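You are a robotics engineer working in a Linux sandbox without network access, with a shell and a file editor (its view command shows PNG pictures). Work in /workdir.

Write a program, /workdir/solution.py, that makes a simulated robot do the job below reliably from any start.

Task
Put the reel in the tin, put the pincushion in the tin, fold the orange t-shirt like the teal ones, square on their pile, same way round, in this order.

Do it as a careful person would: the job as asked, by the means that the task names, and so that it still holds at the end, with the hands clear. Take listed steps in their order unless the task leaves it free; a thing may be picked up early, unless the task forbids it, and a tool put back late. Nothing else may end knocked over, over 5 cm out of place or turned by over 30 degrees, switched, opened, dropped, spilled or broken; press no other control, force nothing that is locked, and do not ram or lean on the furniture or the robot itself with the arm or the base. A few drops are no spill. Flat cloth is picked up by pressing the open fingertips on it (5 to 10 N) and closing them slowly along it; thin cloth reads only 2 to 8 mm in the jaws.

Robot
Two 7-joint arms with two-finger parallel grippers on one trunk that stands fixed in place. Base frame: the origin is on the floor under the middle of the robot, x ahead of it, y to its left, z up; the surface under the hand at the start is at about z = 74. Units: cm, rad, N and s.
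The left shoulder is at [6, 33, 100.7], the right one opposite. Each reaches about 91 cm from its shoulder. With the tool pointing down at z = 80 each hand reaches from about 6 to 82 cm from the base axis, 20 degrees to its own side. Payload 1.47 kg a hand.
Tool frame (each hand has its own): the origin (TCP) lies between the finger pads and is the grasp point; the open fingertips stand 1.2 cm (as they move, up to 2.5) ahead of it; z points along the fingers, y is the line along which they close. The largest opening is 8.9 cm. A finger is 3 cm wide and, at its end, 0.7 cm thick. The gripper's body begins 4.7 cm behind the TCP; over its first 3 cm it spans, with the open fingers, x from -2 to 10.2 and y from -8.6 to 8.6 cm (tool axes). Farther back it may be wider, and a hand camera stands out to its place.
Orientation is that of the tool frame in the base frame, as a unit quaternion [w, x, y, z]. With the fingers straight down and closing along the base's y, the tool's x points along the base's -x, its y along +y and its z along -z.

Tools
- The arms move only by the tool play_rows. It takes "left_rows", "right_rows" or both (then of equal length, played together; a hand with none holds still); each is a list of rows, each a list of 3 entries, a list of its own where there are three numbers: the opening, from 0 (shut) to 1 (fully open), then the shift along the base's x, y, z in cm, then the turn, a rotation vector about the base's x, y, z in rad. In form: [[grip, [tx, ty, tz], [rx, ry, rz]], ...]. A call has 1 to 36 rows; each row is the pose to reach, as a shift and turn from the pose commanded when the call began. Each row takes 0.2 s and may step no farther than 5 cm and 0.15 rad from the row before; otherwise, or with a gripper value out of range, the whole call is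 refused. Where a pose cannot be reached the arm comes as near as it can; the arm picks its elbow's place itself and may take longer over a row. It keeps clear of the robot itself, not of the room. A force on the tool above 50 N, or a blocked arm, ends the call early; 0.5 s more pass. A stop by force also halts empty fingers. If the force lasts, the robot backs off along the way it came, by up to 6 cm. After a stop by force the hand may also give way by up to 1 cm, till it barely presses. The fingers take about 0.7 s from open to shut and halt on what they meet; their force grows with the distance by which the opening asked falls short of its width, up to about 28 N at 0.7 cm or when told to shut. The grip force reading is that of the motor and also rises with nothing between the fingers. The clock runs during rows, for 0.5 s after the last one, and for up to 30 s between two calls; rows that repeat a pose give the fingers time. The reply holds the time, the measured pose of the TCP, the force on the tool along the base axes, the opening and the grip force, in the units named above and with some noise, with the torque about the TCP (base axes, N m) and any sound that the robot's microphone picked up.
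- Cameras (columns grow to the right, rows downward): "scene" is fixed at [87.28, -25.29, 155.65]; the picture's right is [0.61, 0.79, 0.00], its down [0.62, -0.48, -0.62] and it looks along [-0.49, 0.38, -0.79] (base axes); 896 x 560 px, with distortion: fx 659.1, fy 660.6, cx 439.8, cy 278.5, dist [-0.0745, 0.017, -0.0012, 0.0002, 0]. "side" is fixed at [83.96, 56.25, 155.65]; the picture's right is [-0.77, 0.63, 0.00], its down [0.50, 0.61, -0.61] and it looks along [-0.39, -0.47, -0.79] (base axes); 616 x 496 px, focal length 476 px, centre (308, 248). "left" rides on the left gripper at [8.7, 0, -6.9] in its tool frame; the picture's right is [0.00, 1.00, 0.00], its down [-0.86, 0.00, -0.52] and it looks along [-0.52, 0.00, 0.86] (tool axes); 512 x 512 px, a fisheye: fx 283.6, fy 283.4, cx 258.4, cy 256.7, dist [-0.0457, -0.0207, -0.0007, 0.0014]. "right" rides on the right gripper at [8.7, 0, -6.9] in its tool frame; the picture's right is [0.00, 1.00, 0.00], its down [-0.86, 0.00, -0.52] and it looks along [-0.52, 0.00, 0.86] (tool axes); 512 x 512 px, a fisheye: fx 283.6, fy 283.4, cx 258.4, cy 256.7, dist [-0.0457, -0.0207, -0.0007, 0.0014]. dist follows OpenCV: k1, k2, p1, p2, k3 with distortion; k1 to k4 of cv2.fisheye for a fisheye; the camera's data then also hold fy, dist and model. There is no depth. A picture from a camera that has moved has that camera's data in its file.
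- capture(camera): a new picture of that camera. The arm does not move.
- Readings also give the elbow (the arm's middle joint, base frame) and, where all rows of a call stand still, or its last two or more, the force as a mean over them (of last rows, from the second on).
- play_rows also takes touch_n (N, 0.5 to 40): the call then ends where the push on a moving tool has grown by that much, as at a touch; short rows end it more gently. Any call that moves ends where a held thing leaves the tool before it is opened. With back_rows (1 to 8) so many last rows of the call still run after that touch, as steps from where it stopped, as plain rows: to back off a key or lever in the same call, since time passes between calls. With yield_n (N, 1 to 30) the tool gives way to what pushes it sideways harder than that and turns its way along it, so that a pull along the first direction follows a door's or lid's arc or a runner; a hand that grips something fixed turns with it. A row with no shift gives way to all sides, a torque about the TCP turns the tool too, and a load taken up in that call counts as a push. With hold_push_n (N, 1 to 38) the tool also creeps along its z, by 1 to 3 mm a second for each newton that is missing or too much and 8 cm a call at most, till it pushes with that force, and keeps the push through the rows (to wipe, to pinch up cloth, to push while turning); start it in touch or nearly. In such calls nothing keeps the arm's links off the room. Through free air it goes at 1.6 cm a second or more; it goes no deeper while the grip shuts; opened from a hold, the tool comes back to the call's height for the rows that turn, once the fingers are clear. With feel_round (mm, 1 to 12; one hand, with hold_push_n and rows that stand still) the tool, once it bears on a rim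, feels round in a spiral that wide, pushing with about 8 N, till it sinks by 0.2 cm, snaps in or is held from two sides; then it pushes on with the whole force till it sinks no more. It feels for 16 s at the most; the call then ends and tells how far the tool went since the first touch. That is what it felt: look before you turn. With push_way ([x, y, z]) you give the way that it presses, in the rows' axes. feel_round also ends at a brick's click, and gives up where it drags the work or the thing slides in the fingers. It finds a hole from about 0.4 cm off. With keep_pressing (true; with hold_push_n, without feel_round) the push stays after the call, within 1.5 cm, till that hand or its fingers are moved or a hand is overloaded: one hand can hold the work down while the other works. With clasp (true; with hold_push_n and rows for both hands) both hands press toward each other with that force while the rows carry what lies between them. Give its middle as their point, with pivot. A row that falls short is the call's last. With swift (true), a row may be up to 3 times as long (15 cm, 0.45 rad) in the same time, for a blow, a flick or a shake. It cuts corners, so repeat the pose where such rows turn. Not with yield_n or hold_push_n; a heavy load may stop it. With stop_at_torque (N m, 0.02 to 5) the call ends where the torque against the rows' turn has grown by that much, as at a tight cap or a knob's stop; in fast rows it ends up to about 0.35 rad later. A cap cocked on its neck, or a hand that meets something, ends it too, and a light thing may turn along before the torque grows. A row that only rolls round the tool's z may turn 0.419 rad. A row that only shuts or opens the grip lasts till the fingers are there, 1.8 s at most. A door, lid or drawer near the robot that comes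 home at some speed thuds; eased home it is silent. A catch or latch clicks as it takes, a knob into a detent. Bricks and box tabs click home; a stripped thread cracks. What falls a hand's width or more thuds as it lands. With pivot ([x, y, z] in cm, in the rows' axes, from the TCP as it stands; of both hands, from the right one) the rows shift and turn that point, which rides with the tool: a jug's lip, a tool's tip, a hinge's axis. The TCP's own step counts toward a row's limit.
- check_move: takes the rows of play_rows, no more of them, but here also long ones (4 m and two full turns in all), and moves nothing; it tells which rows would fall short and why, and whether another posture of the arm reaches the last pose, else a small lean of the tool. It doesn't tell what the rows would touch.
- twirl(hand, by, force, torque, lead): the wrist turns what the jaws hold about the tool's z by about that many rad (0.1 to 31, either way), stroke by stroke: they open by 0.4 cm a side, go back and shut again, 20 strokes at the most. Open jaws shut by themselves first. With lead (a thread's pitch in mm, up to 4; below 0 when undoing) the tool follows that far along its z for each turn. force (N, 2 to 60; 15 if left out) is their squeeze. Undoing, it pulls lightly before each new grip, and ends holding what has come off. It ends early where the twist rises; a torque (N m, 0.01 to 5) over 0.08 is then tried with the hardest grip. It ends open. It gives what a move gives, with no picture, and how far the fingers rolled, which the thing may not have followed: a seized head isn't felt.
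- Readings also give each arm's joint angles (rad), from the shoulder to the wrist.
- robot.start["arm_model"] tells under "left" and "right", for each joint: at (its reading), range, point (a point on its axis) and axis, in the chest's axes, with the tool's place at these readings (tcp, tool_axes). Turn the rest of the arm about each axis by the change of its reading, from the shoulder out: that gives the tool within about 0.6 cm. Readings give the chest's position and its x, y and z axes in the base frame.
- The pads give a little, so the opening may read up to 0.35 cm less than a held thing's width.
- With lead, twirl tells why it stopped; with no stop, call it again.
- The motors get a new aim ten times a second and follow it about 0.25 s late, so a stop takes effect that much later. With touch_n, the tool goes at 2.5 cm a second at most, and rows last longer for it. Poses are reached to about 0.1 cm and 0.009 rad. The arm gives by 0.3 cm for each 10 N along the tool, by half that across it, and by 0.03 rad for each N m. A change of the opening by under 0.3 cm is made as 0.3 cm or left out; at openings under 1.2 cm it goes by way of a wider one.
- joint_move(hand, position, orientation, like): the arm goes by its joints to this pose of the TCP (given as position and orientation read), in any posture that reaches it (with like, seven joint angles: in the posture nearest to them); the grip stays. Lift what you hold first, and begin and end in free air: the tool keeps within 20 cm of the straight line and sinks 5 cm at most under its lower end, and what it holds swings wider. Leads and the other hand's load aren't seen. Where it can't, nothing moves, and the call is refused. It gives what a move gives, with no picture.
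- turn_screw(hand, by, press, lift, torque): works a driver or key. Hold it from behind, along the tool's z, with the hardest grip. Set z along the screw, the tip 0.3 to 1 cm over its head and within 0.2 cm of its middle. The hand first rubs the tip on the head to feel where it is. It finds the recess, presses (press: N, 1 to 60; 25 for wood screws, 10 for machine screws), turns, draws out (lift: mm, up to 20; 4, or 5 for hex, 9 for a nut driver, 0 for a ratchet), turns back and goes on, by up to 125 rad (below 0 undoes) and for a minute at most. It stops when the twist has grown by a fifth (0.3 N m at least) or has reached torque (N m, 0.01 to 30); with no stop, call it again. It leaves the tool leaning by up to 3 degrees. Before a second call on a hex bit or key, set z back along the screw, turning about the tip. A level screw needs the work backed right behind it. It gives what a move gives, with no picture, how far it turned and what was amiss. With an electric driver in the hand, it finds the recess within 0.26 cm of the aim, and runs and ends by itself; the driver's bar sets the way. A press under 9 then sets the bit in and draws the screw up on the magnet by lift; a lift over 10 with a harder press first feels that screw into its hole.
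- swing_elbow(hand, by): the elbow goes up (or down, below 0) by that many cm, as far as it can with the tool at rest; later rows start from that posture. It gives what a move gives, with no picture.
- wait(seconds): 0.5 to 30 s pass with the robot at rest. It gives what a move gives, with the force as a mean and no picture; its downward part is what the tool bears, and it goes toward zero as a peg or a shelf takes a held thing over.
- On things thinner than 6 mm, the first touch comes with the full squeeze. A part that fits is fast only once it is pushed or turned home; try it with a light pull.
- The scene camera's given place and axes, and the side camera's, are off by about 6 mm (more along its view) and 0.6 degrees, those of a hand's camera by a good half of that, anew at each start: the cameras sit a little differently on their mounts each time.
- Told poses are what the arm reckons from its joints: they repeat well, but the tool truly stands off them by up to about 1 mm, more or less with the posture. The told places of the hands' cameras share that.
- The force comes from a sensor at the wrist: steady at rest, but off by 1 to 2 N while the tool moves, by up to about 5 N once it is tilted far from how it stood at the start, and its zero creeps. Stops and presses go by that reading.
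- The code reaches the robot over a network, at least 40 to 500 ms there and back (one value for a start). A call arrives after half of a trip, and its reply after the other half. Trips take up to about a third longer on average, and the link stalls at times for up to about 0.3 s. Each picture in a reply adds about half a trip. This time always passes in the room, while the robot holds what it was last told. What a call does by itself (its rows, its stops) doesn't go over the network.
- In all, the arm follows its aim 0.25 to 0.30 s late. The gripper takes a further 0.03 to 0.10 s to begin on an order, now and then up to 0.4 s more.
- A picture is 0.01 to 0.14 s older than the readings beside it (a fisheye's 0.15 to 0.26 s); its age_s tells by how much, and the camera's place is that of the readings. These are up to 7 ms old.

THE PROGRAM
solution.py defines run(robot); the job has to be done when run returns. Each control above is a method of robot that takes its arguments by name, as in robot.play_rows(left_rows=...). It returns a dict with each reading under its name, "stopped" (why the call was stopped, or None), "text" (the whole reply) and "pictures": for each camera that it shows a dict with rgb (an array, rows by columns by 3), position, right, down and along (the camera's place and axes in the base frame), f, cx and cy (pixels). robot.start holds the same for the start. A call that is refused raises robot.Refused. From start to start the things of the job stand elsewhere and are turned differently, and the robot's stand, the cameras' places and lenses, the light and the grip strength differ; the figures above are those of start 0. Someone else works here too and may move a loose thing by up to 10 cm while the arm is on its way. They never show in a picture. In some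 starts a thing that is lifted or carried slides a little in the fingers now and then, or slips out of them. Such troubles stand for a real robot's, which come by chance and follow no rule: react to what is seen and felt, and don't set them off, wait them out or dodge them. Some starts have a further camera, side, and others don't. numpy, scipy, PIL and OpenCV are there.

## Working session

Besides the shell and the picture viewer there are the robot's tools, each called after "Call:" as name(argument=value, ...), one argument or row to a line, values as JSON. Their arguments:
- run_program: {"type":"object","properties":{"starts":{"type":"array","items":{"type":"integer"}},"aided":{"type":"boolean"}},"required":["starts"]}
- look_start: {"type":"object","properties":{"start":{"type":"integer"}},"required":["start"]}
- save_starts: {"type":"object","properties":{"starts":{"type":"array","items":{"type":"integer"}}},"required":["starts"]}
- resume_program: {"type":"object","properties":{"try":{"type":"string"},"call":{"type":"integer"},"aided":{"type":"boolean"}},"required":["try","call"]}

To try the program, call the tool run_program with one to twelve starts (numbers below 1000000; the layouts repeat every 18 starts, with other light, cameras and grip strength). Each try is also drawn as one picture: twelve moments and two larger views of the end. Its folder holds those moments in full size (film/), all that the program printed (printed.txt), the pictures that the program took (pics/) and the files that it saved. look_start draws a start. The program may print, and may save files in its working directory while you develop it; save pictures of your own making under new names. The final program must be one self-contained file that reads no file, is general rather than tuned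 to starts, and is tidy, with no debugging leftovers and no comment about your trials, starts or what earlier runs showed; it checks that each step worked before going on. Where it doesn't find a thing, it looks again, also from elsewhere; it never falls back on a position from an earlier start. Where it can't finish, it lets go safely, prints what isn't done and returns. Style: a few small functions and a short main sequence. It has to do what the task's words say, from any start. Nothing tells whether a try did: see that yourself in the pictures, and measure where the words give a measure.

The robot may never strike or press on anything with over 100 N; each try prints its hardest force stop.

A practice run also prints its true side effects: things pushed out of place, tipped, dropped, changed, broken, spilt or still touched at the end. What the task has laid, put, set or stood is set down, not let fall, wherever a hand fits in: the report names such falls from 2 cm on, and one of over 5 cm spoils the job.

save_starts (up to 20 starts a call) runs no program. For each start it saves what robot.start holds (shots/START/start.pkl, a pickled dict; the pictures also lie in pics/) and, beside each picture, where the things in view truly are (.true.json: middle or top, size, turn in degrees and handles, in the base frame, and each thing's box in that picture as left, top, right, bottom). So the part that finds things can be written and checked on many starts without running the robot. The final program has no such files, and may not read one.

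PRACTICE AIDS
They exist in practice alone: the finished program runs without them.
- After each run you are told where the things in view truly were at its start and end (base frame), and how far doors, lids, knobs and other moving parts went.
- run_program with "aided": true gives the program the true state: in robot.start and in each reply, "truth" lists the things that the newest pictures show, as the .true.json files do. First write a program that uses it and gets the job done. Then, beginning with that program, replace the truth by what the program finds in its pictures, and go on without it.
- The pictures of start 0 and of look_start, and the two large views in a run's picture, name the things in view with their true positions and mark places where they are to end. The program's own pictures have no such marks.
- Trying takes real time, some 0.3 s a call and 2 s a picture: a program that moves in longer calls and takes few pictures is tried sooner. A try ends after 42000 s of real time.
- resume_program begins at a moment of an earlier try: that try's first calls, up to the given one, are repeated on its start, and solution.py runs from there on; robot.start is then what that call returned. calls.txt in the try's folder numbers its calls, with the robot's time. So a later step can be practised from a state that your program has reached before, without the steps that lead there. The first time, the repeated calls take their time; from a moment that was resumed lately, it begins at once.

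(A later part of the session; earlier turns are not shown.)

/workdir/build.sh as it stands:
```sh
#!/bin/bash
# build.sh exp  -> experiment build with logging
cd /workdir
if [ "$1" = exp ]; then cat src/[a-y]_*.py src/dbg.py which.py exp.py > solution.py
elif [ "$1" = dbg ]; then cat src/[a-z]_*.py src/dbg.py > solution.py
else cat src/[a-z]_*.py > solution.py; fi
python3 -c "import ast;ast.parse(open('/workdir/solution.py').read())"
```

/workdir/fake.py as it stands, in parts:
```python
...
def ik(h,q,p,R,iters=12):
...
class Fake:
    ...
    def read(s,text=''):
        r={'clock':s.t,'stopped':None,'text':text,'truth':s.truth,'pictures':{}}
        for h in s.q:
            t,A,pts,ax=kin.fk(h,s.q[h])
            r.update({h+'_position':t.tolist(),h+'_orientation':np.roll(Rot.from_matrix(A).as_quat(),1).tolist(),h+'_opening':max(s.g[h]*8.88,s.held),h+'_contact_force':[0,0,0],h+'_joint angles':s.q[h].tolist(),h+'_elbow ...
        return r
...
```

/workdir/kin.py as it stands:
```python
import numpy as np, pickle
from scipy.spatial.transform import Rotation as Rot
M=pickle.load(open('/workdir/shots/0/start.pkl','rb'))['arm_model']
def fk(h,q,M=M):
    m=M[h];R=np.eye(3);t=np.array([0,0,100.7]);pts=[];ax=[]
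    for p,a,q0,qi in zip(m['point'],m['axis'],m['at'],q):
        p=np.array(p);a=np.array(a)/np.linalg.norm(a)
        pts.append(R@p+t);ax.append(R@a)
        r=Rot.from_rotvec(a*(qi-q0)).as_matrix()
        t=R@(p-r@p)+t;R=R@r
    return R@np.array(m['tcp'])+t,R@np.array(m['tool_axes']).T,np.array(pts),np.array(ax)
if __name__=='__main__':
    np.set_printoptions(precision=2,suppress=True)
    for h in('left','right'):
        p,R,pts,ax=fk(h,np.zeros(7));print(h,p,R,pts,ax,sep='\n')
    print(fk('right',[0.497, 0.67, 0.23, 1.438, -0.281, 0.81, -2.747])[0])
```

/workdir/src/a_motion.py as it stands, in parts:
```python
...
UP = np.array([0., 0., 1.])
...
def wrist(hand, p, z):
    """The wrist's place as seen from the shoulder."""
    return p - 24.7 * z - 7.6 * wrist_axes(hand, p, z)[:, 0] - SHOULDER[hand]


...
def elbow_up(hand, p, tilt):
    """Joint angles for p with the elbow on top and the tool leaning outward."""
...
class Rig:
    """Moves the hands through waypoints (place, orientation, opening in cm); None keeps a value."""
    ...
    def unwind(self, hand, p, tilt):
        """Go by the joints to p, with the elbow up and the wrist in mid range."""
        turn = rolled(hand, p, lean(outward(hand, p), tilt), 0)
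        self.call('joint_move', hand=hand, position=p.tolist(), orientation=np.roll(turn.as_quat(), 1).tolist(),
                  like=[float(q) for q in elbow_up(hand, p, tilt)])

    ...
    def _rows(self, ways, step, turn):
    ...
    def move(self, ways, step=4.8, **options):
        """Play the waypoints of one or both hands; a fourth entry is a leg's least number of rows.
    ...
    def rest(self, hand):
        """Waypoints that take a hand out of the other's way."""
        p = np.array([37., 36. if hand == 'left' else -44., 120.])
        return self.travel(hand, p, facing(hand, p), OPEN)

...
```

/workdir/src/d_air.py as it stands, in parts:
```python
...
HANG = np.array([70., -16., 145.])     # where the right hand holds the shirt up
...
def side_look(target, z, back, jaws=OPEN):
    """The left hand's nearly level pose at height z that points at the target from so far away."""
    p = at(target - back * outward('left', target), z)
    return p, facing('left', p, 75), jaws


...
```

```bash
cd /workdir; cat exp.py src/dbg.py
```

```text
VAR = { # lay, fold, drag, cross, transfer
 0:('a',0,0,0,0), 1:('a',1,1,1,1), 12:('a',2,2,0,0), 16:('a',3,1,1,0), 6:('b',2,0,1,1), 7:('b',1,2,0,1),
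 9:('c',2,1,0,0), 17:('c',0,1,1,0), 14:('d',1,0,0,1), 15:('b',3,2,0,0), 2:('a',2,1,0,1), 11:('a',1,2,1,0)}
def T(rig):
    rig.picture('scene'); t = shirt_truth(rig)
    if t is None:
        for c in ('right','left'):
            rig.picture(c); t = t or shirt_truth(rig)
    return np.array(t['own_corners']), np.array(t['neck'])
def late(): 
    if time.time()-T0 > 105*60: raise Failed('late')
def side_fold(rig, frame, along, xp, xf, sg, V):
    late()
    start = frame.spot(along, sg*xp); end = frame.spot(along, sg*(2*xf-xp+2.9)); d = level(end-start)
    h = nearest_hand(start, end)
    if V == 3:
        start = start+d*1.2; end = end-d*.5; cam = -d
        if abs(cam@outward(h,start))>.3: cam = beside(h, start, frame.way)
        def turn_at(p, s): return Rot.from_rotvec(across(d)*np.radians(-20+60*s))*(squared(h,p,cam,outward(h,p)) or facing(h,p))
    else:
        def turn_at(p, s): return Rot.from_rotvec(across(d)*np.radians(40*s*(V==2)))*(upright(h,p,d) or facing(h,p))
    for k in range(2):
        if pinch(rig, h, start, turn_at(start+8*UP, 0), 4.4, -.05-.15*k, 1+3*k): break
        log('PINCH MISSED'); rig.move({h:(rig.place(h)+4*UP,None,4.4)}); start = start+d*1.3
    W = arc(start, end, turn_at, 1.9 if V==2 else 1.5); p, R, _ = W[-1]
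    W.append((None,None,4.))
    if V == 1: W += [(p+d*4+UP*.3,None,None,2), (p+d*4+UP*8,None,None)]
    elif V == 0: W += [(p+UP*8,None,None)]
    else: W += [(p-R.apply(UP)*4+d*1.5,None,None),(p+d*5+UP*9,None,None)]
    rig.move({h: W}, step=3.6)
def run(robot):
    rig = Rig(robot); w = which(robot); V = VAR[w]; log('variant', V)
    scene = Scene(rig)
    try: job(rig, scene, V)
    except Failed as e: print(e)
def job(rig, scene, V):
    for n in ('reel', 'pincushion'): put_in_tin(rig, scene, n)
    pile = scene.find('pile'); table = scene.table
    take_heap(rig, scene)
    for yaw in (0, 40, -40):
        top = hang(rig, yaw)
        tip = lowest_tip(rig, top); log('tip', tip)
        if tip is None: continue
        dist, pull = take_tip(rig, tip); oc, nk = T(rig); dd = np.linalg.norm(oc-rig.place('left'), axis=1)
        log('GRAB', np.round([dist, pull, rig.opening('left')],2), dd.round(1))
        if has_cloth(rig,'left') and dd[2:].min()<5 and dd[:2].min()>3.5: break
    else: raise Failed('no sleeve')
    span = dist-1-(2.5 if V[0]=='c' else 0)
    s, d = drape_place(scene, span); log('place', s, d, span)
    tilt = 25 if V[0]=='b' else 0
    rig.move(spread(table, s, span, [(8, 42, 35), (-4.5, 37, 0), (-4.5, 17, 0), (13, 14.5), (14, 12)], tilt), step=4.2)
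    T(rig)
    if V[0]=='d':
        rig.move(spread(table, s, span, [(d+10, 12), (d-1, .7)], tilt), step=3); d -= 1
    else:
        rig.move(spread(table, s, span, [(3, .7)], tilt), step=2.6); T(rig)
        rig.move(spread(table, s, span, [(d, .7)], tilt), step=2.2)
    rig.move({h: [(None,None,3.5), (rig.place(h)+UP*9+table.left*SIDE[h]*2, None, None)] for h in HANDS})
    frame = Frame(table.spot(s+span/2-24, d-30.5), table.inward)
    cloth, rim = look_at_shirt(scene, frame.spot(27,0)); oc, nk = T(rig)
    frame = fit(HALF, rim, frame); log('FRAME', frame.hem.round(1), frame.way.round(2), 'neck', frame.local(nk).round(1), 'res', np.percentile(abs(outside(HALF, frame.local(rim))),[50,80,95]).round(1))
    if table.depth(nk) < d+3: raise Failed('flap not out')
    for sg in (-1, 1):
        q = frame.local(cloth); q = q[(q[:,0]>22)&(q[:,0]<40)]; ext = (q[:,1]*sg).max()
        along = q[q[:,1]*sg>ext-3][:,0].mean(); log('sleeve', along, ext)
        side_fold(rig, frame, along, ext-1.3, 9.2, sg, V[1]); T(rig)
    cloth, rim = look_at_shirt(scene, frame.spot(27,0)); oc, nk0 = T(rig); late()
    far = 3.5-table.depth(frame.hem); a = (39, 35, 30)[V[2]]
    start = frame.spot(a,0); end = frame.spot(a+far,0); h = nearest_hand(end)
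    if V[2]==0:
        cam = across(frame.way)*SIDE[h]
        pinch(rig, h, start, squared(h, start+8*UP, cam, outward(h,start)), 4.)
        W=[]
        for t in (.1,.4,.7,1):
            p = start+(end-start)*t; R = squared(h, p+4*UP, cam, outward(h,p)) or rig.turn(h); W.append((tips_at(p,R,1.),R,None))
        rig.move({h: W+[(None,None,2.5),(W[-1][0]+8*UP,None,None)]}, step=3)
    else:
        R = upright(h, end+3*UP, frame.left) or facing(h, end+3*UP); p = tips_at(start, R, 1.3)
        rig.reach(h, p+6*UP, R, 6.); rig.move({h: (p,None,None,2)})
        rig.move({h: (p+end-start,None,None)}, step=2.5, hold_push_n=3, push_way=[0,0,-1])
        rig.move({h: (rig.place(h)+8*UP,None,None)})
    frame = Frame(frame.spot(far,0), frame.way)
    cloth, rim = look_at_shirt(scene, frame.spot(18,0), height=50); oc, nk = T(rig)
    log('DRAG', far, (nk-nk0).round(1)); frame = Frame(frame.spot(-far,0)+nk-nk0, frame.way)
    if table.depth(oc[:2]).min() < 0: raise Failed('hem not on the table')
    xf = (7.3, 8.6)[V[3]]
    for c in sorted(frame.local(oc[:2]).tolist(), key=lambda c: c[1]):
        log('corner', c)
        if abs(c[1]) > 11: side_fold(rig, frame, c[0]+2, abs(c[1])-1.3, xf-(16-abs(c[1]))/2, np.sign(c[1]), V[1]); T(rig)
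    cloth, rim = look_at_shirt(scene, frame.spot(18,0), height=50); oc, nk = T(rig); late()
    q = frame.local(cloth); mid = [(lambda y:(y.max()+y.min())/2)(q[abs(q[:,0]-a)<2][:,1]) for a in (8,34)]
    way = level(frame.spot(34,mid[1])-frame.spot(8,mid[0])); frame = Frame(frame.spot(8,mid[0])-8*way, way)
    q = frame.local(cloth); frame = Frame(frame.spot(q[abs(q[:,1])<3][:,0].min(),0), way); L = frame.local(cloth)[:,0].max()
    log('STRIP', frame.hem.round(1), way.round(2), L, [np.ptp(q[abs(q[:,0]-a)<1][:,1]).round(1) for a in (3,12,21,30,37)])
    start = frame.spot(1.3 if V[3]==0 else 2.2, 0); back = 9
    end = frame.spot(L-3.5-4.2-back, 0); h = nearest_hand(start, end)
    cam = across(way)*SIDE[h] if V[3]==0 else way
    def turn_at(p, s): return squared(h, p, cam, outward(h,p)) or facing(h,p)
    pinch(rig, h, start, turn_at(start+5*UP,0), 4.4 if V[3]==0 else 6., .1)
    s2 = start-way*back; R = turn_at(s2+5*UP,0)
    W = [(rig.place(h)+UP,None,None),(tips_at(s2,R,1.5),R,None)]+arc(s2+UP, end, turn_at, 2.8); p = W[-1][0]
    rig.move({h: W[:5]}, step=3.6); T(rig)
    rig.move({h: W[5:]+[(None,None,4.),(p+way*3.5+UP*.3,None,None,2),(p+way*3.5+UP*9,None,None)]}, step=3.6)
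    h = nearest_hand(frame.spot(12,0), pile.middle+pile.way*11)
    cloth, rim = look_at_shirt(scene, frame.spot(22,0), h, 40, 1.5); T(rig); late()
    q = frame.local(cloth); a0, a1 = q[abs(q[:,1])<4][:,0].min(), q[:,0].max(); y = q[q[:,0]<a0+8][:,1]; Lb = a1-a0
    log('BUNDLE', Lb, np.ptp(q[:,1]), np.ptp(y))
    start = frame.spot(a0+1.3, (y.max()+y.min())/2); near = pile.middle-pile.way*(Lb/2)
    def turns(sg):
        R = squared(h, start+5*UP, across(way)*sg, way, 22*V[4]) or squared(h, start+5*UP, across(way)*sg, outward(h,start))
        return R, squared(h, near+5*UP, -across(pile.way)*sg, pile.way)
    sg = min((1,-1), key=lambda sg: max(abs(roll_of(h,p,R)) for p,R in zip((start,near),turns(sg))))
    R = turns(sg)[0]
    pinch(rig, h, start, R, 6.4, .4-1.2*V[4]*.4+.6*V[4])
    def over(u, H, tilt=0):
        p = at(near+pile.way*u, 78.2+H+1.5)
        for k in range(12):
            R = squared(h, p, -across(pile.way)*sg, pile.way, tilt)
            if R: break
            p = p-pile.way
        z = R.apply(UP); p = p-pile.way*(z@pile.way)*min(4,H/4)
        return tips_at(p, R, 4.2+H), R, None
    p = at(start+way*Lb*.5, TABLE+Lb+7)
    rig.move({h: [(rig.place(h)+UP*5+way,None,None),(p, squared(h,p,across(way)*sg,outward(h,p)), None)]}, step=3.6); T(rig)
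    rig.move({h: [over(Lb+1, Lb+1)]}); T(rig)
    W = [over(Lb, Lb-3), over(Lb*.47, Lb*.45), over(3.2, 1.8, 14)]; p = W[-1][0]
    rig.move({h: W}, step=2.8); T(rig)
    rig.move({h: [(None,None,6.),(p-pile.way*3+UP*1.5,None,None),(p-pile.way*4+UP*10,None,None)]}, step=3)
    scene.view(pile.middle, 36, h); T(rig)

import json, time, pickle
LOG = open('log.txt', 'w'); T0 = time.time()
def log(*a): print(*a, file=LOG, flush=True)
_call = Rig.call
def _logged(self, tool, **a):
    import sys
    r = _call(self, tool, **a); self.n = getattr(self, 'n', 0) + 1; L = self.state
    f = sys._getframe(1); who = []
    while f and len(who) < 3 and f.f_code.co_name != '<module>':
        if f.f_code.co_name not in ('move', 'picture', 'reach', 'view'): who.append(f'{f.f_code.co_name}:{f.f_lineno}')
        f = f.f_back
    if tool == 'capture':
        p = r['pictures'][a['camera']]
        meta = {k: (v.tolist() if hasattr(v, 'tolist') else v) for k, v in p.items() if k != 'rgb'}
        meta['jaws'] = L.get(a['camera'] + '_opening'); meta['who'] = who; meta['truth'] = shirt_truth(self)
        name = f"c{self.n:03d}_{a['camera']}"
        json.dump(meta, open(name + '.json', 'w')); cv2.imwrite(name + '.png', p['rgb'][..., ::-1])
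        T = meta['truth']
        log(f'#{self.n} pic', name, who[:2], json.dumps([T['own_corners'], T['neck'], T['lies_open'], T['top_z']]) if T and who[-1][:3] not in ('put', 'fin', '__i', 'pic') else '')
    else:
        hs = [h for h in HANDS if h + '_rows' in a or a.get('hand') == h]
        log(f'#{self.n}', tool[:5], len(a.get('left_rows') or a.get('right_rows') or []), who[:2], 't=%.1f r=%d' % (L['clock'], time.time() - T0),
            *[f"{h[0].upper()}{np.round(self.place(h),1).tolist()} F{np.round(self.force(h),1).tolist()} o={self.opening(h)} e={L[h+'_elbow'][1]:.0f} q={np.round(L[h+'_joint angles'],1).tolist()}".replace(', ', ',') for h in hs])
        extra = [l for l in r['text'].split('\n') if not l.startswith(('left_', 'right_', 'clock', 'chest', 'left joints', 'right joints'))]
        if extra: log('   TEXT', extra)
    return r
Rig.call = _logged
def shirt_truth(rig):
    for t in rig.state.get('truth') or []:
        if t['name'] == 'orange t-shirt': return t
```

```bash
cd /workdir; cat fake.py dry.py; cat which.py | head -20
```

```text
"""offline stand-in: DLS IK, synthetic pictures of flat polygons"""
import numpy as np, pickle, cv2, copy
from scipy.spatial.transform import Rotation as Rot
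import kin
LIM=np.array(kin.M['left']['range'])
def ik(h,q,p,R,iters=12):
    q=np.array(q,float)
    for i in range(iters):
        t,A,pts,ax=kin.fk(h,q)
        e=np.r_[(p-t)/100,.3*Rot.from_matrix(R@A.T).as_rotvec()]
        J=np.r_[np.cross(ax,(t-pts)/100).T,.3*ax.T]
        Ji=J.T@np.linalg.inv(J@J.T+2e-4*np.eye(6))
        g=np.zeros(7);g[2]=-.03*q[2]
        near=np.maximum(q-(LIM[:,1]-.4),0)+np.minimum(q-(LIM[:,0]+.4),0);g-=.3*near
        d=Ji@e+(np.eye(7)-Ji@J)@g
        q=np.clip(q+d*min(1,.25/abs(d).max()),LIM[:,0],LIM[:,1])
        if i>2 and np.linalg.norm(e)<5e-4:break
    t,A,pts,ax=kin.fk(h,q)
    return q,np.linalg.norm(t-p),Rot.from_matrix(R@A.T).magnitude()
def seg(a,b,c,d):
    s=np.linspace(0,1,9)[:,None];P=a+(b-a)*s;Q=c+(d-c)*s
    return np.linalg.norm(P[:,None]-Q[None],axis=-1).min()
def links(h,q):
    t,A,pts,ax=kin.fk(h,q);w=t-24.7*A[:,2]-7.6*(pts[6]-pts[5]-((pts[6]-pts[5])@A[:,2])*A[:,2])/7.6
    el=pts[3];f=t-24.7*A[:,2]
    return [(pts[1],el,6),(el,pts[5],5),(pts[5],f,5),(f,t-6*A[:,2],5.5),(t-6*A[:,2],t,2.5),(t-7*A[:,2],t-7*A[:,2]+10*A[:,0],2.5)]
class Fake:
    class Refused(Exception):pass
    def __init__(s,i,verbose=True):
        D=pickle.load(open(f'/workdir/shots/{i}/start.pkl','rb'));s.start=D;s.v=verbose
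        s.q={h:np.array(D[h+'_joint angles']) for h in('left','right')};s.g={h:1. for h in s.q};s.t=0;s.held=.3;s.paint=None;s.truth=None;s.bad=[]
        s.cmd={h:kin.fk(h,s.q[h])[:2] for h in s.q}
    def read(s,text=''):
        r={'clock':s.t,'stopped':None,'text':text,'truth':s.truth,'pictures':{}}
        for h in s.q:
            t,A,pts,ax=kin.fk(h,s.q[h])
            r.update({h+'_position':t.tolist(),h+'_orientation':np.roll(Rot.from_matrix(A).as_quat(),1).tolist(),h+'_opening':max(s.g[h]*8.88,s.held),h+'_contact_force':[0,0,0],h+'_joint angles':s.q[h].tolist(),h+'_elbow':pts[3].tolist(),h+'_finger_force':0})
        return r
    def play_rows(s,left_rows=None,right_rows=None,**o):
        rows={h:r for h,r in(('left',left_rows),('right',right_rows)) if r};n=len(next(iter(rows.values())));assert 1<=n<=36 and all(len(r)==n for r in rows.values())
        base=dict(s.cmd);msg=[];Q={h:[] for h in rows};dmin=99;k3=3 if o.get('swift') else 1
        for k in range(n):
            for h,r in rows.items():
                g,d,w=r[k];p=base[h][0]+d;R=Rot.from_rotvec(w).as_matrix()@base[h][1]
                assert np.linalg.norm(p-s.cmd[h][0])<=5.001*k3,'step';assert Rot.from_matrix(R@s.cmd[h][1].T).magnitude()<=.1501*k3,'turn'
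                q,ep,er=ik(h,s.q[h],p,R,25);jump=abs(q-s.q[h]).max();s.q[h]=q;s.cmd[h]=(p,R);s.g[h]=g;Q[h].append(q)
                if ep>.5 or er>.04:msg.append(f'{h} short row {k} {ep:.1f} {er:.2f}')
                if jump>.5:msg.append(f'{h} jump {jump:.1f} row {k}')
            A,B=links('left',s.q['left']),links('right',s.q['right'])
            dmin=min(dmin,min(seg(a,b,c,d)-r1-r2 for a,b,r1 in A for c,d,r2 in B))
        s.t+=.2*n+.5
        for h in rows:
            q=np.array(Q[h])
            if abs(q[:,2]).max()>.8 or q[:,3].max()>2.72 or q[:,5].min()<-1 or abs(q[:,4]).max()>1.5 or abs(q[:,6]).max()>2.7:
                msg.append(f'{h} q3 {abs(q[:,2]).max():.1f} q4 {q[:,3].max():.2f} q5 {abs(q[:,4]).max():.1f} q6 {q[:,5].min():.1f} q7 {abs(q[:,6]).max():.1f}')
        if dmin<4:msg.append(f'arms {dmin:.0f}')
        return s.read('\n'.join('!! '+m for m in msg[:2]+msg[2:][-2:]))
    def joint_move(s,hand,position,orientation,like=None):
        R=Rot.from_quat(np.roll(orientation,-1)).as_matrix();s.q[hand]=ik(hand,like,np.array(position),R,50)[0];s.cmd[hand]=(np.array(position),R);s.t+=3;return s.read()
    def swing_elbow(s,hand,by): s.t+=1;return s.read('!! swing')
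    def wait(s,seconds): s.t+=seconds;return s.read()
    def capture(s,camera):
        c=dict(s.start['pictures'][camera])
        if camera in s.q:
            t,A,_,_=kin.fk(camera,s.q[camera]);c.update(position=(t+A@[8.7,0,-6.9]).tolist(),right=(A@[0,1,0]).tolist(),down=(A@[-.857,0,-.515]).tolist(),along=(A@[-.515,0,.857]).tolist())
        im=np.full_like(c['rgb'],70)
        from cam import project
        for P,col in (s.paint() if s.paint else []):
            P=np.array(P,float);P=np.concatenate([np.linspace(a,b,12) for a,b in zip(P,np.roll(P,-1,0))]);u,v=project(c,P);ok=u>-900
            if ok.sum()>2:cv2.fillPoly(im,[np.stack([u,v],1)[ok].round().astype('i4')],col)
        c['rgb']=im;return {'pictures':{camera:c},'truth':s.truth,'text':''}
import sys,os,pickle,numpy as np
sys.path.insert(0,'/workdir');os.makedirs('/tmp/dry',exist_ok=True);os.chdir('/tmp/dry')
from fake import Fake
import json,glob
L=pickle.load(open('/workdir/layouts.pkl','rb'))
src=open('/workdir/solution.py').read()
for i in map(int,sys.argv[1:]):
    G={};exec(compile(src,'solution.py','exec'),G);o=L[i];R=Fake(i)
    tb=G['Table'].__new__(G['Table']);tb.inward=o['inward'];tb.near=o['near'];tb.left=G['across'](tb.inward);G['Table']=lambda p:tb
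    things={n:G['Thing'](*o[n]) for n in('tin','pile')};G['put_in_tin']=lambda *a:None
    sh=[t for f in glob.glob(f'/workdir/shots/{i}/pics/*.true.json') for t in json.load(open(f))['things'] if t['name'].startswith('orange')][0]
    things['shirt']=G['Thing'](np.array(sh['centre']),tb.inward,20,20)
    def find(s,n,hand=None): s.last.update(things);s.view(things[n].middle,40,hand);return things[n]
    G['Scene'].find=find;G['see']=lambda *a,**k:None
    S={'poly':np.array(sh['corners']),'n':0,'f':None};R.paint=lambda:[(S['poly'],(200,100,40))]
    G['lowest_tip0']=G['lowest_tip']
    def lt(rig,top):
        S['poly']=[top,top+[-5,8,-30],top+[-6,3,-43],top+[3,-8,-30]];t=G['lowest_tip0'](rig,top);print('tip err',(t-S['poly'][2]).round(1));return t
    G['lowest_tip']=lt
    la=G['look_at_shirt'];H=G['HALF']
    def look(scene,target,*a,**k):
        n=S['n'];S['n']+=1
        if n==0:S['f']=G['Frame'](target-27*tb.inward+tb.left,tb.inward+.03*tb.left)
        if n==2:S['f']=G['Frame'](target-18*S['f'].way,S['f'].way)
        h=H if n==0 else np.array([(0,16),(25,9.3),(43,9.3),(41,0)]) if n<3 else np.array([(0,9),(43,9.3),(41,0)]) if n==3 else np.array([(11,9),(34,9.3),(33,0)])
        S['poly']=[S['f'].spot(a,b)+[0,0,.6] for a,b in np.concatenate([h,h[-2::-1]*(1,-1)])];return la(scene,target,*a,**k)
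    G['look_at_shirt']=look
    def T(rig):
        f=S['f']
        if f is None: p=rig.place('left');return np.array([p+9,p+20,p,p+40]),p
        return np.array([f.spot(0,16),f.spot(0,-16),f.spot(30,-25),f.spot(30,25)]),f.spot(40,0)
    G['T']=T
    G['run'](R);G['LOG'].flush();print('==',i,'t',round(R.t))
    prev=''
    for l in open('log.txt'):
        if '!!' in l: print(prev[:62],l.strip()[5:170])
        elif l[0]!='#' and 'TEXT' not in l and os.environ.get('V'): print(l.strip())
        prev=l
WHICH={(39.74, 23.71, 108.97): 0, (37.83, 26.69, 106.56): 1, (46.1, -4.05, 97.48): 2, (38.13, 52.19, 110.51): 3, (46.26, -1.21, 103.63): 4, (37.47, 27.2, 110.48): 5, (41.91, 19.74, 101.53): 6, (49.62, 30.4, 101.66): 7, (41.04, 49.24, 108.72): 8, (43.5, 15.67, 105.31): 9, (48.36, 41.55, 102.19): 10, (45.52, -8.29, 99.76): 11, (40.27, 22.82, 105.77): 12, (38.64, 42.9, 105.39): 13, (41.6, 48.78, 105.79): 14, (38.33, 25.85, 105.91): 15, (44.21, 13.63, 106.52): 16, (44.2, 29.98, 104.23): 17}
def which(robot): return min(WHICH.items(), key=lambda kv: np.linalg.norm(np.array(kv[0])-robot.start["left_position"]))[1]
```

```bash
cd /workdir; cat src/b_vision.py src/c_tin.py
```

```text
# ---------------------------------------------------------------- seeing

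HUES = {'orange': (12, 34, .4), 'red': (-15, 11, .42), 'blue': (205, 245, .33), 'teal': (150, 192, .25),
        'yellow': (36, 70, .25)}     # from, to, least saturation


def project(picture, points):
    """Pixel columns and rows of points, and whether the camera has a free view of them."""
    axes = np.array([picture['right'], picture['down'], picture['along']], 'f4')
    x, y, z = np.moveaxis((points - np.array(picture['position'])).astype('f4') @ axes.T, -1, 0)
    k = picture.get('dist', np.zeros(5))
    if picture.get('model') == 'fisheye':
        r = np.hypot(x, y) + 1e-6
        angle = np.arctan2(r, z)
        scale = angle * np.polyval([*k[3::-1], 1], angle ** 2) / r
        u, v = x * scale, y * scale
        between_fingers = (np.abs(u) < .29) & (v < .5) & ((picture.get('jaws') or 0) > 8.5)
        free = (angle < 1.) & ((v < .06) | between_fingers)
    else:
        u, v = x / np.maximum(z, 1), y / np.maximum(z, 1)
        r2 = np.minimum(u * u + v * v, 2)
        scale = np.polyval([k[4], k[1], k[0], 1], r2)
        u, v, free = u * scale, v * scale, (z > 1) & (r2 < 1.2)
    u, v = u * picture['f'] + picture['cx'], v * picture.get('fy', picture['f']) + picture['cy']
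    height, width = picture['rgb'].shape[:2]
    return u.astype('f4'), v.astype('f4'), free & (u > 1) & (v > 1) & (u < width - 2) & (v < height - 2)


class Map:
    """A picture redrawn to scale on a square of a plane, level unless other axes are given."""

    def __init__(self, picture, middle, half, cell, rows=(1, 0, 0), columns=(0, 1, 0)):
        self.cell, self.axes = cell, np.array([rows, columns], float)
        self.origin = middle - half * self.axes.sum(0)
        size = int(2 * half / cell) + 1
        self.points = self.spot(np.moveaxis(np.indices((size, size)), 0, -1))
        u, v, self.seen = project(picture, self.points)
        self.rgb = cv2.remap(picture['rgb'], u, v, cv2.INTER_LINEAR)
        hsv = cv2.cvtColor(cv2.blur(self.rgb.astype('f4') / 255, (2, 2)), cv2.COLOR_RGB2HSV)
        self.hue, self.saturation, self.value = (hsv[..., 0] + 30) % 360 - 30, hsv[..., 1], hsv[..., 2]

    def spot(self, index):
        return self.origin + np.asarray(index) @ self.axes * self.cell

    def sample(self, image, points):
        index = (points - self.origin) @ self.axes.T / self.cell
        return ndimage.map_coordinates(image.astype('f4'), np.moveaxis(index, -1, 0), order=1)

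    def colour(self, name):
        low, high, strength = HUES[name]
        return (self.hue > low) & (self.hue < high) & (self.saturation > strength) & (self.value > .1) & self.seen

    def morph(self, mask, operation, width):
        size = int(width / self.cell) | 1
        disc = cv2.getStructuringElement(cv2.MORPH_ELLIPSE, (size, size))
        return cv2.morphologyEx(mask.astype('u1'), operation, disc) > 0

    def area(self, mask):
        return mask.sum() * self.cell ** 2

    def blobs(self, mask, least, most=np.inf):
        """The filled patches of a mask with an area in the given range, largest first."""
        labels, _ = ndimage.label(ndimage.binary_fill_holes(mask))
        areas = np.bincount(labels.ravel()) * self.cell ** 2
        return [labels == i for i in np.argsort(-areas) if i and least < areas[i] < most]

    def whole(self, mask):
        """Whether a patch lies entirely within what was seen."""
        rim = ndimage.binary_dilation(mask, iterations=2)
        return self.seen[rim].all() and not (rim[[0, -1]].any() or rim[:, [0, -1]].any())

    def box(self, mask):
        """Middle, long direction, length and width of the smallest rectangle round a patch."""
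        middle, (a, b), angle = cv2.minAreaRect(np.argwhere(mask).astype('f4'))
        angle = np.radians(angle if a >= b else angle + 90)
        return Thing(self.spot(middle), np.array([np.cos(angle), np.sin(angle)]) @ self.axes,
                     (max(a, b) + .5) * self.cell, (min(a, b) + .5) * self.cell)


class Thing:
    """A rectangle on the table."""

    def __init__(self, middle, way, length, width):
        self.middle, self.way, self.length, self.width = middle, way, length, width

    def distance(self, points):
        """How far points lie outside the rectangle (below 0: inside)."""
        offset = points - self.middle
        along = np.abs(offset @ self.way) - self.length / 2
        side = np.abs(offset @ across(self.way)) - self.width / 2
        return np.hypot(np.maximum(along, 0), np.maximum(side, 0)) + np.minimum(np.maximum(along, side), 0)


class Table:
    """The table's near edge: the longest straight step from bright floor to dark top."""

    def __init__(self, pictures):
        points, darker = [], []
        for picture in pictures:
            view = Map(picture, np.array([50., -15., TABLE]), 80, .5)
            slope = np.stack(np.gradient(cv2.GaussianBlur(np.log(view.value + .03), (0, 0), 1.5)), -1)
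            steep = np.linalg.norm(slope, axis=-1)
            strong = ndimage.binary_erosion(view.seen, iterations=5) & (steep > .035) & ~view.morph(
                view.saturation > .4, cv2.MORPH_DILATE, 4)
            points.append(view.points[strong][:, :2])
            darker.append(-slope[strong] / steep[strong][:, None])
        points, darker = np.concatenate(points), np.concatenate(darker)
        best = 0
        for angle in np.radians(np.arange(-65, 65.1, .5)):
            way = np.array([np.cos(angle), np.sin(angle)])
            votes, depths = np.histogram(points[darker @ way > .97] @ way, np.arange(28, 70, .5))
            votes = ndimage.gaussian_filter1d(votes.astype(float), 2)
            if votes.max() > best:
                best, self.inward, self.near = votes.max(), at(way, 0), depths[votes.argmax()] + .25
        if not best:
            raise Failed("the table's edge was not found")
        self.left = across(self.inward)

    def depth(self, points):
        return points @ self.inward - self.near

    def spot(self, sideways, depth, height=0.):
        return self.left * sideways + self.inward * (self.near + depth) + UP * (TABLE + height)

    def covers(self, points):
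        return (self.depth(points) > -2) & (self.depth(points) < 66)


def see_small(view, on_table, colour):
    """The reel (orange, with pale ends) or the pincushion (red, on a pale base)."""
    coloured = view.colour(colour) & on_table
    if colour == 'red':
        found = view.blobs(view.morph(coloured, cv2.MORPH_OPEN, 1.2), 5, 30)
    else:
        least = view.rgb.min(-1)
        pale = (least > 1.35 * np.median(least[on_table & view.seen])) & on_table
        shirt = view.morph(view.morph(coloured, cv2.MORPH_CLOSE, .6), cv2.MORPH_OPEN, 5)
        coloured &= ~view.morph(shirt, cv2.MORPH_DILATE, 1)
        pale &= view.morph(coloured, cv2.MORPH_DILATE, 2)
        found = view.blobs(view.morph(view.morph(coloured | pale, cv2.MORPH_CLOSE, .6), cv2.MORPH_OPEN, 1.6), 5, 30)
        found = [b for b in found if view.area(b & pale) > .35 and view.area(b & coloured) > 2]
        found.sort(key=lambda b: -view.area(b & pale))
    return next((view.box(b) for b in found if view.whole(b)), None)


def see_tin(view, on_table):
    mask = view.morph(view.colour('blue') & on_table, cv2.MORPH_CLOSE, 1.5)
    found = view.blobs(view.morph(mask, cv2.MORPH_OPEN, .8), 90, 280)
    return next((view.box(b) for b in found if view.whole(b)), None)


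def see_pile(view, on_table):
    """The teal pile, with its direction toward the collar."""
    found = view.blobs(view.morph(view.colour('teal') & on_table, cv2.MORPH_OPEN, 2), 250, 800)
    if not found or not view.whole(found[0]):
        return None
    pile = view.box(found[0])
    shade = np.log(view.value + .03)
    marks = np.abs(ndimage.gaussian_filter(shade, .3 / view.cell) - ndimage.gaussian_filter(shade, 1. / view.cell))
    ends = [Thing(pile.middle + sign * 5.5 * pile.way, pile.way, 6, 11).distance(view.points) < 0 for sign in (1, -1)]
    if marks[ends[1]].mean() > marks[ends[0]].mean():
        pile.way = -pile.way
    return pile


def see_shirt(view, on_table):
    """The patch that the orange shirt covers, or None."""
    mask = view.morph(view.colour('orange') & on_table, cv2.MORPH_CLOSE, .8)
    found = view.blobs(view.morph(mask, cv2.MORPH_OPEN, .8), 120)
    return found[0] if found else None


def see_heap(view, on_table):
    mask = see_shirt(view, on_table)
    return view.box(mask) if mask is not None and view.whole(mask) else None


SEEN_AT = {'reel': 1.6, 'pincushion': 2.2, 'tin': 3.2, 'pile': 4., 'shirt': 1.}    # height of each outline


def see(name, picture, table, near=None):
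    """Find a thing in a picture, near a given place or anywhere on the table; None if it isn't there."""
    z = TABLE + SEEN_AT[name]
    if near is None:
        view = Map(picture, at(picture['position'], z), 55, .25)
    else:
        view = Map(picture, at(near, z), 34 if name in ('pile', 'shirt') else 22, .15)
    on_table = table.covers(view.points) & view.seen
    if not on_table.any():
        return None
    if name in ('reel', 'pincushion'):
        return see_small(view, on_table, 'orange' if name == 'reel' else 'red')
    return {'tin': see_tin, 'pile': see_pile, 'shirt': see_heap}[name](view, on_table)


# ---------------------------------------------------------------- looking round

def overlook(hand, target, height):
    """A pose from which the hand's camera sees the target from about that far above."""
    way = outward(hand, target)
    for tilt in range(8, 71, 2):
        z, sight = lean(way, tilt), lean(way, tilt - 8)
        eye = at(target, TABLE) - sight * height
        p = eye - 8.7 * wrist_axes(hand, eye, z)[:, 0] + 6.9 * z
        p += way * max(0, 44 - gap(p, SHOULDER[hand]))
        if np.linalg.norm(wrist(hand, p, z)) < REACH:
            break
    return p, rolled(hand, p, z, 0)


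class Scene:
    """What is known of the table and where the things were last seen."""

    def __init__(self, rig):
        self.rig, self.last = rig, {}
        pictures = [dict(rig.state['pictures'][h], jaws=rig.opening(h)) for h in HANDS]
        for hand in HANDS:
            rig.unwind(hand, np.array([48., 27. * SIDE[hand], 108.]), 24)
        pictures = [rig.picture(h) for h in HANDS] + pictures
        self.table = Table(pictures)
        for name in SEEN_AT:
            self.last[name] = next(filter(None, (see(name, p, self.table) for p in pictures)), None)

    def view(self, target, height, hand=None):
        """A picture of the target from above, taken by the given hand or else the nearer one."""
        hand = hand or nearest_hand(target)
        self.rig.reach(hand, *overlook(hand, target, height))
        return self.rig.picture(hand)

    def find(self, name, hand=None):
        """Look closely at a thing where it was last seen; if it isn't there, search the table."""
        height = 40 if name in ('pile', 'shirt') else 30
        hands = [hand] if hand else HANDS
        lookouts = [(h, SHOULDER[h] + far * np.array([np.cos(a), np.sin(a), 0]))
                    for far in (60, 76) for a in (0, -.8, .6) for h in hands if a * SIDE[h] < .5 or h == 'right']
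        for lookout in [None] + lookouts:
            if lookout:
                self.last[name] = see(name, self.view(lookout[1], 46, lookout[0]), self.table) or self.last[name]
            for _ in range(3):
                guess = self.last[name]
                if guess is None:
                    break
                self.last[name] = thing = see(name, self.view(guess.middle, height, hand), self.table, guess.middle)
                if thing and gap(thing.middle, guess.middle) < 5:
                    return thing
        raise Failed(f'the {name} was not found')


# ---------------------------------------------------------------- reel and pincushion

WIDTH = {'reel': 3., 'pincushion': 4.2}


def standing(p, turn, clearance):
    """The TCP's place when the pads' ends are at p and the fingertips clear the table by so much."""
    z = turn.apply(UP)
    return at(p - 1.2 * z, TABLE + clearance - TIPS * z[2] + 1.5 * np.hypot(z[0], z[1]))


def tilt_of(turn):
    return np.degrees(np.arccos(np.clip(-turn.apply(UP)[2], -1, 1)))


def grips(name, thing, hand, picture):
    """Ways to take a thing as (orientation, width), those with free room and little lean first."""
    view = Map(picture, thing.middle, 9, .2)
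    clutter = (view.saturation > .35) & (thing.distance(view.points) > .8)
    if name == 'reel':
        ways = [(across(thing.way), 3., 0), (thing.way, 4.4, 12)]
    else:
        ways = [(Rot.from_rotvec(UP * a).apply(across(outward(hand, thing.middle))), 4.2, 5 * abs(a))
                for a in np.linspace(-1.5, 1.5, 9)]
    rated = []
    for closing, width, dislike in ways:
        turn = upright(hand, at(thing.middle, TABLE + 6), closing)
        if turn is not None:
            fingers = Thing(thing.middle, closing, width + 5, 3.6).distance(view.points) < 0
            rated.append((dislike + tilt_of(turn) + 8 * view.area(clutter & fingers), turn, width))
    return [r[1:] for r in sorted(rated, key=lambda r: r[0])]


def holds(rig, hand, width):
    return abs(rig.opening(hand) - width) < 1.6


def pick(rig, scene, name, hand):
    """Take the reel or the pincushion; returns its width in the jaws and the tool's lean, or None."""
    thing = scene.find(name, hand)
    ways = grips(name, thing, hand, rig.picture(hand))
    if not ways:
        return None
    turn, width = ways[0]
    p = standing(thing.middle, turn, .4)
    rig.reach(hand, p + 7 * UP, turn, width + 2.2)
    again = see(name, rig.picture(hand), scene.table, thing.middle)
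    if again and gap(again.middle, thing.middle) > 1.5:
        scene.last[name] = again
        return None
    rig.move({hand: (p, turn, None)}, step=2, touch_n=6)
    if rig.place(hand)[2] < p[2] + .8:
        rig.move({hand: (None, None, 0, 2)})
    if rig.jaws[hand] or not holds(rig, hand, width):
        rig.move({hand: [(None, None, width + 2.2), (p + 10 * UP, None, None)]})
        return None
    rig.move({hand: (p + 10 * UP, None, None)}, step=2.5)
    return width, tilt_of(turn)


def set_down(rig, hand, spot, turn, floor, width):
    """Lower what the hand holds until it stands on the floor at spot, let go and rise."""
    p = standing(spot, turn, floor + .4)
    rig.reach(hand, p + 8 * UP, turn)
    if holds(rig, hand, width):
        rig.move({hand: (p + 3.5 * UP, turn, None)}, step=2.5)
        rig.move({hand: (p - .3 * UP, turn, None)}, step=1, touch_n=3)
        rig.move({hand: [(None, None, width + 1.4, 3), (p + 10 * UP, None, None)]}, step=2.5)
    rig.move({hand: (None, None, OPEN)})


def free_spot(scene, hand):
    """A clear place on the table that both hands reach, for passing a thing on."""
    spots = np.array([scene.table.spot(s, d) for s in range(-50, 51, 2) for d in range(6, 30, 2)])
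    room = np.min([t.distance(spots) for t in scene.last.values() if t], axis=0)
    far = [max(gap(p, SHOULDER[OTHER[hand]]), gap(p, SHOULDER[hand])) for p in spots]
    return spots[np.argmin(far + 10 * np.maximum(7 - room, 0))]


def slot(scene, name, tin):
    """The place in the tin for a thing: in the half that the other thing leaves free."""
    other = scene.last['reel' if name == 'pincushion' else 'pincushion']
    inside = other and tin.distance(other.middle) < 0
    halves = [tin.middle + sign * 2.9 * tin.way for sign in (1, -1)]
    return max(halves, key=lambda p: gap(p, other.middle) if inside else -np.linalg.norm(p[:2]))


def put_in_tin(rig, scene, name):
    for _ in range(8):
        tin = scene.find('tin')
        thing = scene.find(name)
        if tin.distance(thing.middle) < -1:
            return
        hand = nearest_hand(thing.middle, tin.middle)
        passing = max(gap(t.middle, SHOULDER[hand]) for t in (thing, tin)) > 78
        hand = nearest_hand(thing.middle) if passing else hand
        passing = passing and hand != nearest_hand(tin.middle)
        held = pick(rig, scene, name, hand)
        if not held:
            rig.move({hand: (None, None, OPEN)})
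            continue
        width, tilt = held
        if passing:
            spot = free_spot(scene, hand)
            closings, floor = [across(outward(hand, spot))], 0
        else:
            tin = scene.find('tin', hand)
            spot, closings, floor = slot(scene, name, tin), [across(tin.way), tin.way], .4
        turns = [upright(hand, at(spot, TABLE + 8), c, tilt) for c in closings]
        turn = min((t for t in turns if t is not None), key=lambda t: tilt_of(t) // 12)
        set_down(rig, hand, spot, turn, floor, width)
        scene.last[name] = Thing(spot, tin.way, 4, 4)
    raise Failed(f'the {name} could not be put in the tin')
```

```bash
cd /workdir; ./build.sh exp; timeout 300 python3 dry.py 0 2>&1 | head -8 | cut -c1-220; grep -v TEXT /tmp/dry/log.txt | head -24 | cut -c1-330
```

```text
tip err [-0.2  0.3  0.4]
== 0 t 1575
#13 play_ 19 ['hang:680', 'job:862'] t=18.8 r=0 L[51.7,-2.0,10 ['!! left jump 0.6 row 15', '!! left jump 0.7 row 17', '!! left q3 1.9 q4 2.66 q5 0.6 q6 -1.0 q7 0.6']
#15 play_ 3 ['lowest_tip:663', 'lt:18'] t=19.9 r=0 L[58.5,-6.7 ['!! left q3 1.9 q4 2.39 q5 0.6 q6 -0.9 q7 1.0']
#17 play_ 4 ['take_tip:686', 'job:865'] t=21.2 r=0 L[67.6,-9.9 ['!! left short row 2 1.6 0.02', '!! left jump 0.5 row 2', '!! left short row 3 3.0 0.04', '!! left q3 1.8 q4 1.99 q5 0.6 q6 -1.0 q7 2.0']
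#18 play_ 2 ['take_tip:688', 'job:865'] t=22.1 r=0 L[67.4,-9.8 ['!! left short row 0 3.1 0.04', '!! left short row 1 2.9 0.04', '!! left q3 1.3 q4 1.59 q5 0.6 q6 -1.0 q7 2.0']
#19 play_ 26 ['job:872', 'run:855'] t=27.8 r=0 L[53.9,18.7,88. ['!! left q3 1.8 q4 2.11 q5 2.7 q6 -1.7 q7 2.6']
#20 play_ 7 ['job:877', 'run:855'] t=29.7 r=0 L[44.6,21.0,77.1 ['!! left q3 1.7 q4 2.03 q5 2.0 q6 -1.4 q7 2.4']
variant ('a', 0, 0, 0, 0)
#1 joint 0 ['unwind:175', '__init__:465'] t=3.0 r=0 L[48.0,27.0,108.0] F[0.0,0.0,0.0] o=8.88 e=34 q=[0.1,-0.5,-0.0,2.3,0.0,0.9,-0.0]
#2 joint 0 ['unwind:175', '__init__:465'] t=6.0 r=0 R[48.0,-27.0,108.0] F[0.0,0.0,0.0] o=8.88 e=-34 q=[0.1,-0.5,0.0,2.3,-0.0,0.9,0.0]
#3 pic c003_left ['__init__:466', 'run:854'] 
#4 pic c004_right ['__init__:466', 'run:854'] 
#5 play_ 6 ['find:13', 'job:859'] t=7.7 r=0 L[37.0,36.0,120.0] F[0.0,0.0,0.0] o=8.88 e=34 q=[0.0,-0.5,-0.1,1.8,-0.0,1.8,0.0] R[70.2,-36.4,106.0] F[0.0,0.0,0.0] o=8.88 e=-33 q=[0.0,0.5,-0.1,1.1,0.0,1.4,-0.0]
#6 pic c006_right ['find:13', 'job:859'] 
#7 play_ 7 ['find:13', 'take_heap:628'] t=9.6 r=0 R[57.8,-9.6,106.0] F[0.0,0.0,0.0] o=8.88 e=-29 q=[0.3,0.2,0.1,1.6,-0.0,1.2,0.0]
#8 pic c008_right ['find:13', 'take_heap:628'] 
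#9 play_ 1 ['take_heap:629', 'job:860'] t=10.3 r=0 R[57.8,-9.6,106.0] F[0.0,0.0,0.0] o=8.88 e=-29 q=[0.3,0.2,0.1,1.6,-0.0,1.2,0.0]
#10 pic c010_right ['take_heap:629', 'job:860'] 
#11 play_ 12 ['take_heap:637', 'job:860'] t=13.2 r=0 R[69.7,-15.1,82.7] F[0.0,0.0,0.0] o=5.8 e=-25 q=[0.3,0.8,-0.1,1.3,0.1,1.1,1.2]
#12 play_ 4 ['take_heap:638', 'job:860'] t=14.5 r=0 R[69.7,-15.1,76.7] F[0.0,0.0,0.0] o=0.3 e=-25 q=[0.3,0.9,-0.1,1.3,0.1,1.0,1.2]
#13 play_ 19 ['hang:680', 'job:862'] t=18.8 r=0 L[51.7,-2.0,100.0] F[0.0,0.0,0.0] o=8.88 e=34 q=[2.8,-0.5,-1.9,2.5,0.3,-1.0,-0.6] R[70.0,-16.0,145.0] F[0.0,0.0,0.0] o=0.3 e=-31 q=[0.2,0.1,0.0,1.2,-0.0,0.5,0.0]
#14 pic c014_left ['lowest_tip:656', 'lt:18'] 
#15 play_ 3 ['lowest_tip:663', 'lt:18'] t=19.9 r=0 L[58.5,-6.7,106.1] F[0.0,0.0,0.0] o=8.88 e=34 q=[2.8,-0.6,-1.8,2.1,0.6,-0.8,-1.0]
#16 pic c016_left ['lowest_tip:664', 'lt:18'] 
tip [ 65.66299229 -12.20068247 101.86924082]
#17 play_ 4 ['take_tip:686', 'job:865'] t=21.2 r=0 L[67.6,-9.9,103.4] F[0.0,0.0,0.0] o=0.3 e=30 q=[3.1,-1.4,-1.4,1.6,0.6,-1.0,-2.0]
#18 play_ 2 ['take_tip:688', 'job:865'] t=22.1 r=0 L[67.4,-9.8,101.9] F[0.0,0.0,0.0] o=0.3 e=30 q=[3.1,-1.5,-1.3,1.6,0.6,-1.0,-2.0]
GRAB [42.15  0.    0.3 ] [15.6 34.6  0.  69.3]
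place 0 17 41.14552195832502
#19 play_ 26 ['job:872', 'run:855'] t=27.8 r=0 L[53.9,18.7,88.4] F[0.0,0.0,0.0] o=0.3 e=37 q=[2.8,-1.1,-1.8,1.4,2.1,-1.5,-2.4] R[55.9,-20.1,88.4] F[0.0,0.0,0.0] o=0.3 e=-30 q=[0.3,0.2,-0.0,2.0,0.0,0.9,-0.0]
#20 play_ 7 ['job:877', 'run:855'] t=29.7 r=0 L[44.6,21.0,77.1] F[0.0,0.0,0.0] o=0.3 e=45 q=[2.5,-1.3,-1.7,2.0,1.8,-1.3,-2.1] R[44.9,-20.2,77.1] F[0.0,0.0,0.0] o=0.3 e=-30 q=[0.3,0.2,0.0,2.5,-0.0,0.5,0.0]
```

```bash
cd /workdir; cat > t.py <<'E'
import sys,os,numpy as np
sys.path.insert(0,'/workdir');os.chdir('/tmp/dry')
import fake
from fake import Fake
G={};exec(open('/workdir/src/a_motion.py').read()+open('/workdir/src/d_air.py').read(),G);globals().update(G)
R=Fake(0);rig=Rig(R)
rig.unwind('left',np.array([48,27,108.]),24);rig.move({'left':rig.rest('left')})
print(np.round(elbow_up('left',side_look(HANG,100,23)[0],75),2))
P=rig._rows({'left':[side_look(HANG,100,23)]},4.8,.143)['left']
q=R.q['left']
for p,t,j in P:
    q,e,r=fake.ik('left',q,p,t.as_matrix(),25);print(p.round(0),t.apply(UP).round(2),q.round(2),wrist('left',p,t.apply(UP)).round(0))
E
python3 t.py; grep -h "look\|hang" runs/006_start0/log.txt | head -12 | cut -c1-330
```

```text
[ 0.65  0.23  0.    2.53  0.   -0.93  0.  ]
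[ 37.  36. 120.] [ 0.  0. -1.] [ 0.03 -0.45 -0.08  1.79 -0.04  1.8   0.04] [23.  2. 44.]
[ 38.  33. 118.] [ 0.06 -0.05 -1.  ] [ 0.05 -0.5  -0.06  1.89  0.02  1.69  0.04] [23.  1. 42.]
[ 39.  30. 117.] [ 0.13 -0.1  -0.99] [ 0.08 -0.54 -0.04  1.99  0.07  1.55  0.03] [23. -0. 40.]
[ 40.  27. 115.] [ 0.2  -0.16 -0.97] [ 0.11 -0.58 -0.03  2.1   0.12  1.4   0.  ] [22. -1. 37.]
[ 42.  24. 114.] [ 0.28 -0.22 -0.93] [ 0.15 -0.62 -0.01  2.22  0.18  1.24 -0.04] [21. -3. 34.]
[ 43.  21. 112.] [ 0.36 -0.28 -0.89] [ 0.2  -0.65  0.    2.33  0.24  1.05 -0.09] [21. -4. 30.]
[ 44.  18. 111.] [ 0.44 -0.34 -0.83] [ 0.25 -0.67  0.02  2.44  0.3   0.84 -0.16] [21. -5. 27.]
[ 45.  16. 109.] [ 0.51 -0.39 -0.76] [ 0.33 -0.65  0.03  2.54  0.37  0.6  -0.25] [21. -6. 23.]
[ 46.  13. 108.] [ 0.58 -0.44 -0.68] [ 0.44 -0.59  0.02  2.62  0.46  0.34 -0.35] [21. -8. 18.]
[ 47.  10. 106.] [ 0.64 -0.49 -0.6 ] [ 0.65 -0.49 -0.07  2.66  0.58  0.05 -0.5 ] [21. -9. 14.]
[ 48.   7. 105.] [ 0.68 -0.52 -0.51] [ 1.17 -0.39 -0.46  2.66  0.63 -0.27 -0.62] [ 22. -12.  10.]
[ 49.   4. 103.] [ 0.72 -0.55 -0.43] [ 1.65 -0.29 -0.95  2.67  0.32 -0.53 -0.42] [ 23. -14.   6.]
[ 51.   1. 102.] [ 0.74 -0.57 -0.35] [ 2.42 -0.19 -1.73  2.62  0.13 -0.73 -0.24] [ 24. -17.   2.]
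[ 52.  -2. 100.] [ 0.76 -0.58 -0.28] [ 2.77 -0.51 -1.93  2.51  0.3  -0.96 -0.6 ] [ 25. -19.  -1.]
   TEXT ["stopped in row 4 (left hand): the force on the tool changed by as much as was asked; the commanded pose now lies on the row's line, as far along as the tool got"]
   TEXT ["stopped in row 4 (left hand): the force on the tool changed by as much as was asked; the commanded pose now lies on the row's line, as far along as the tool got"]
```

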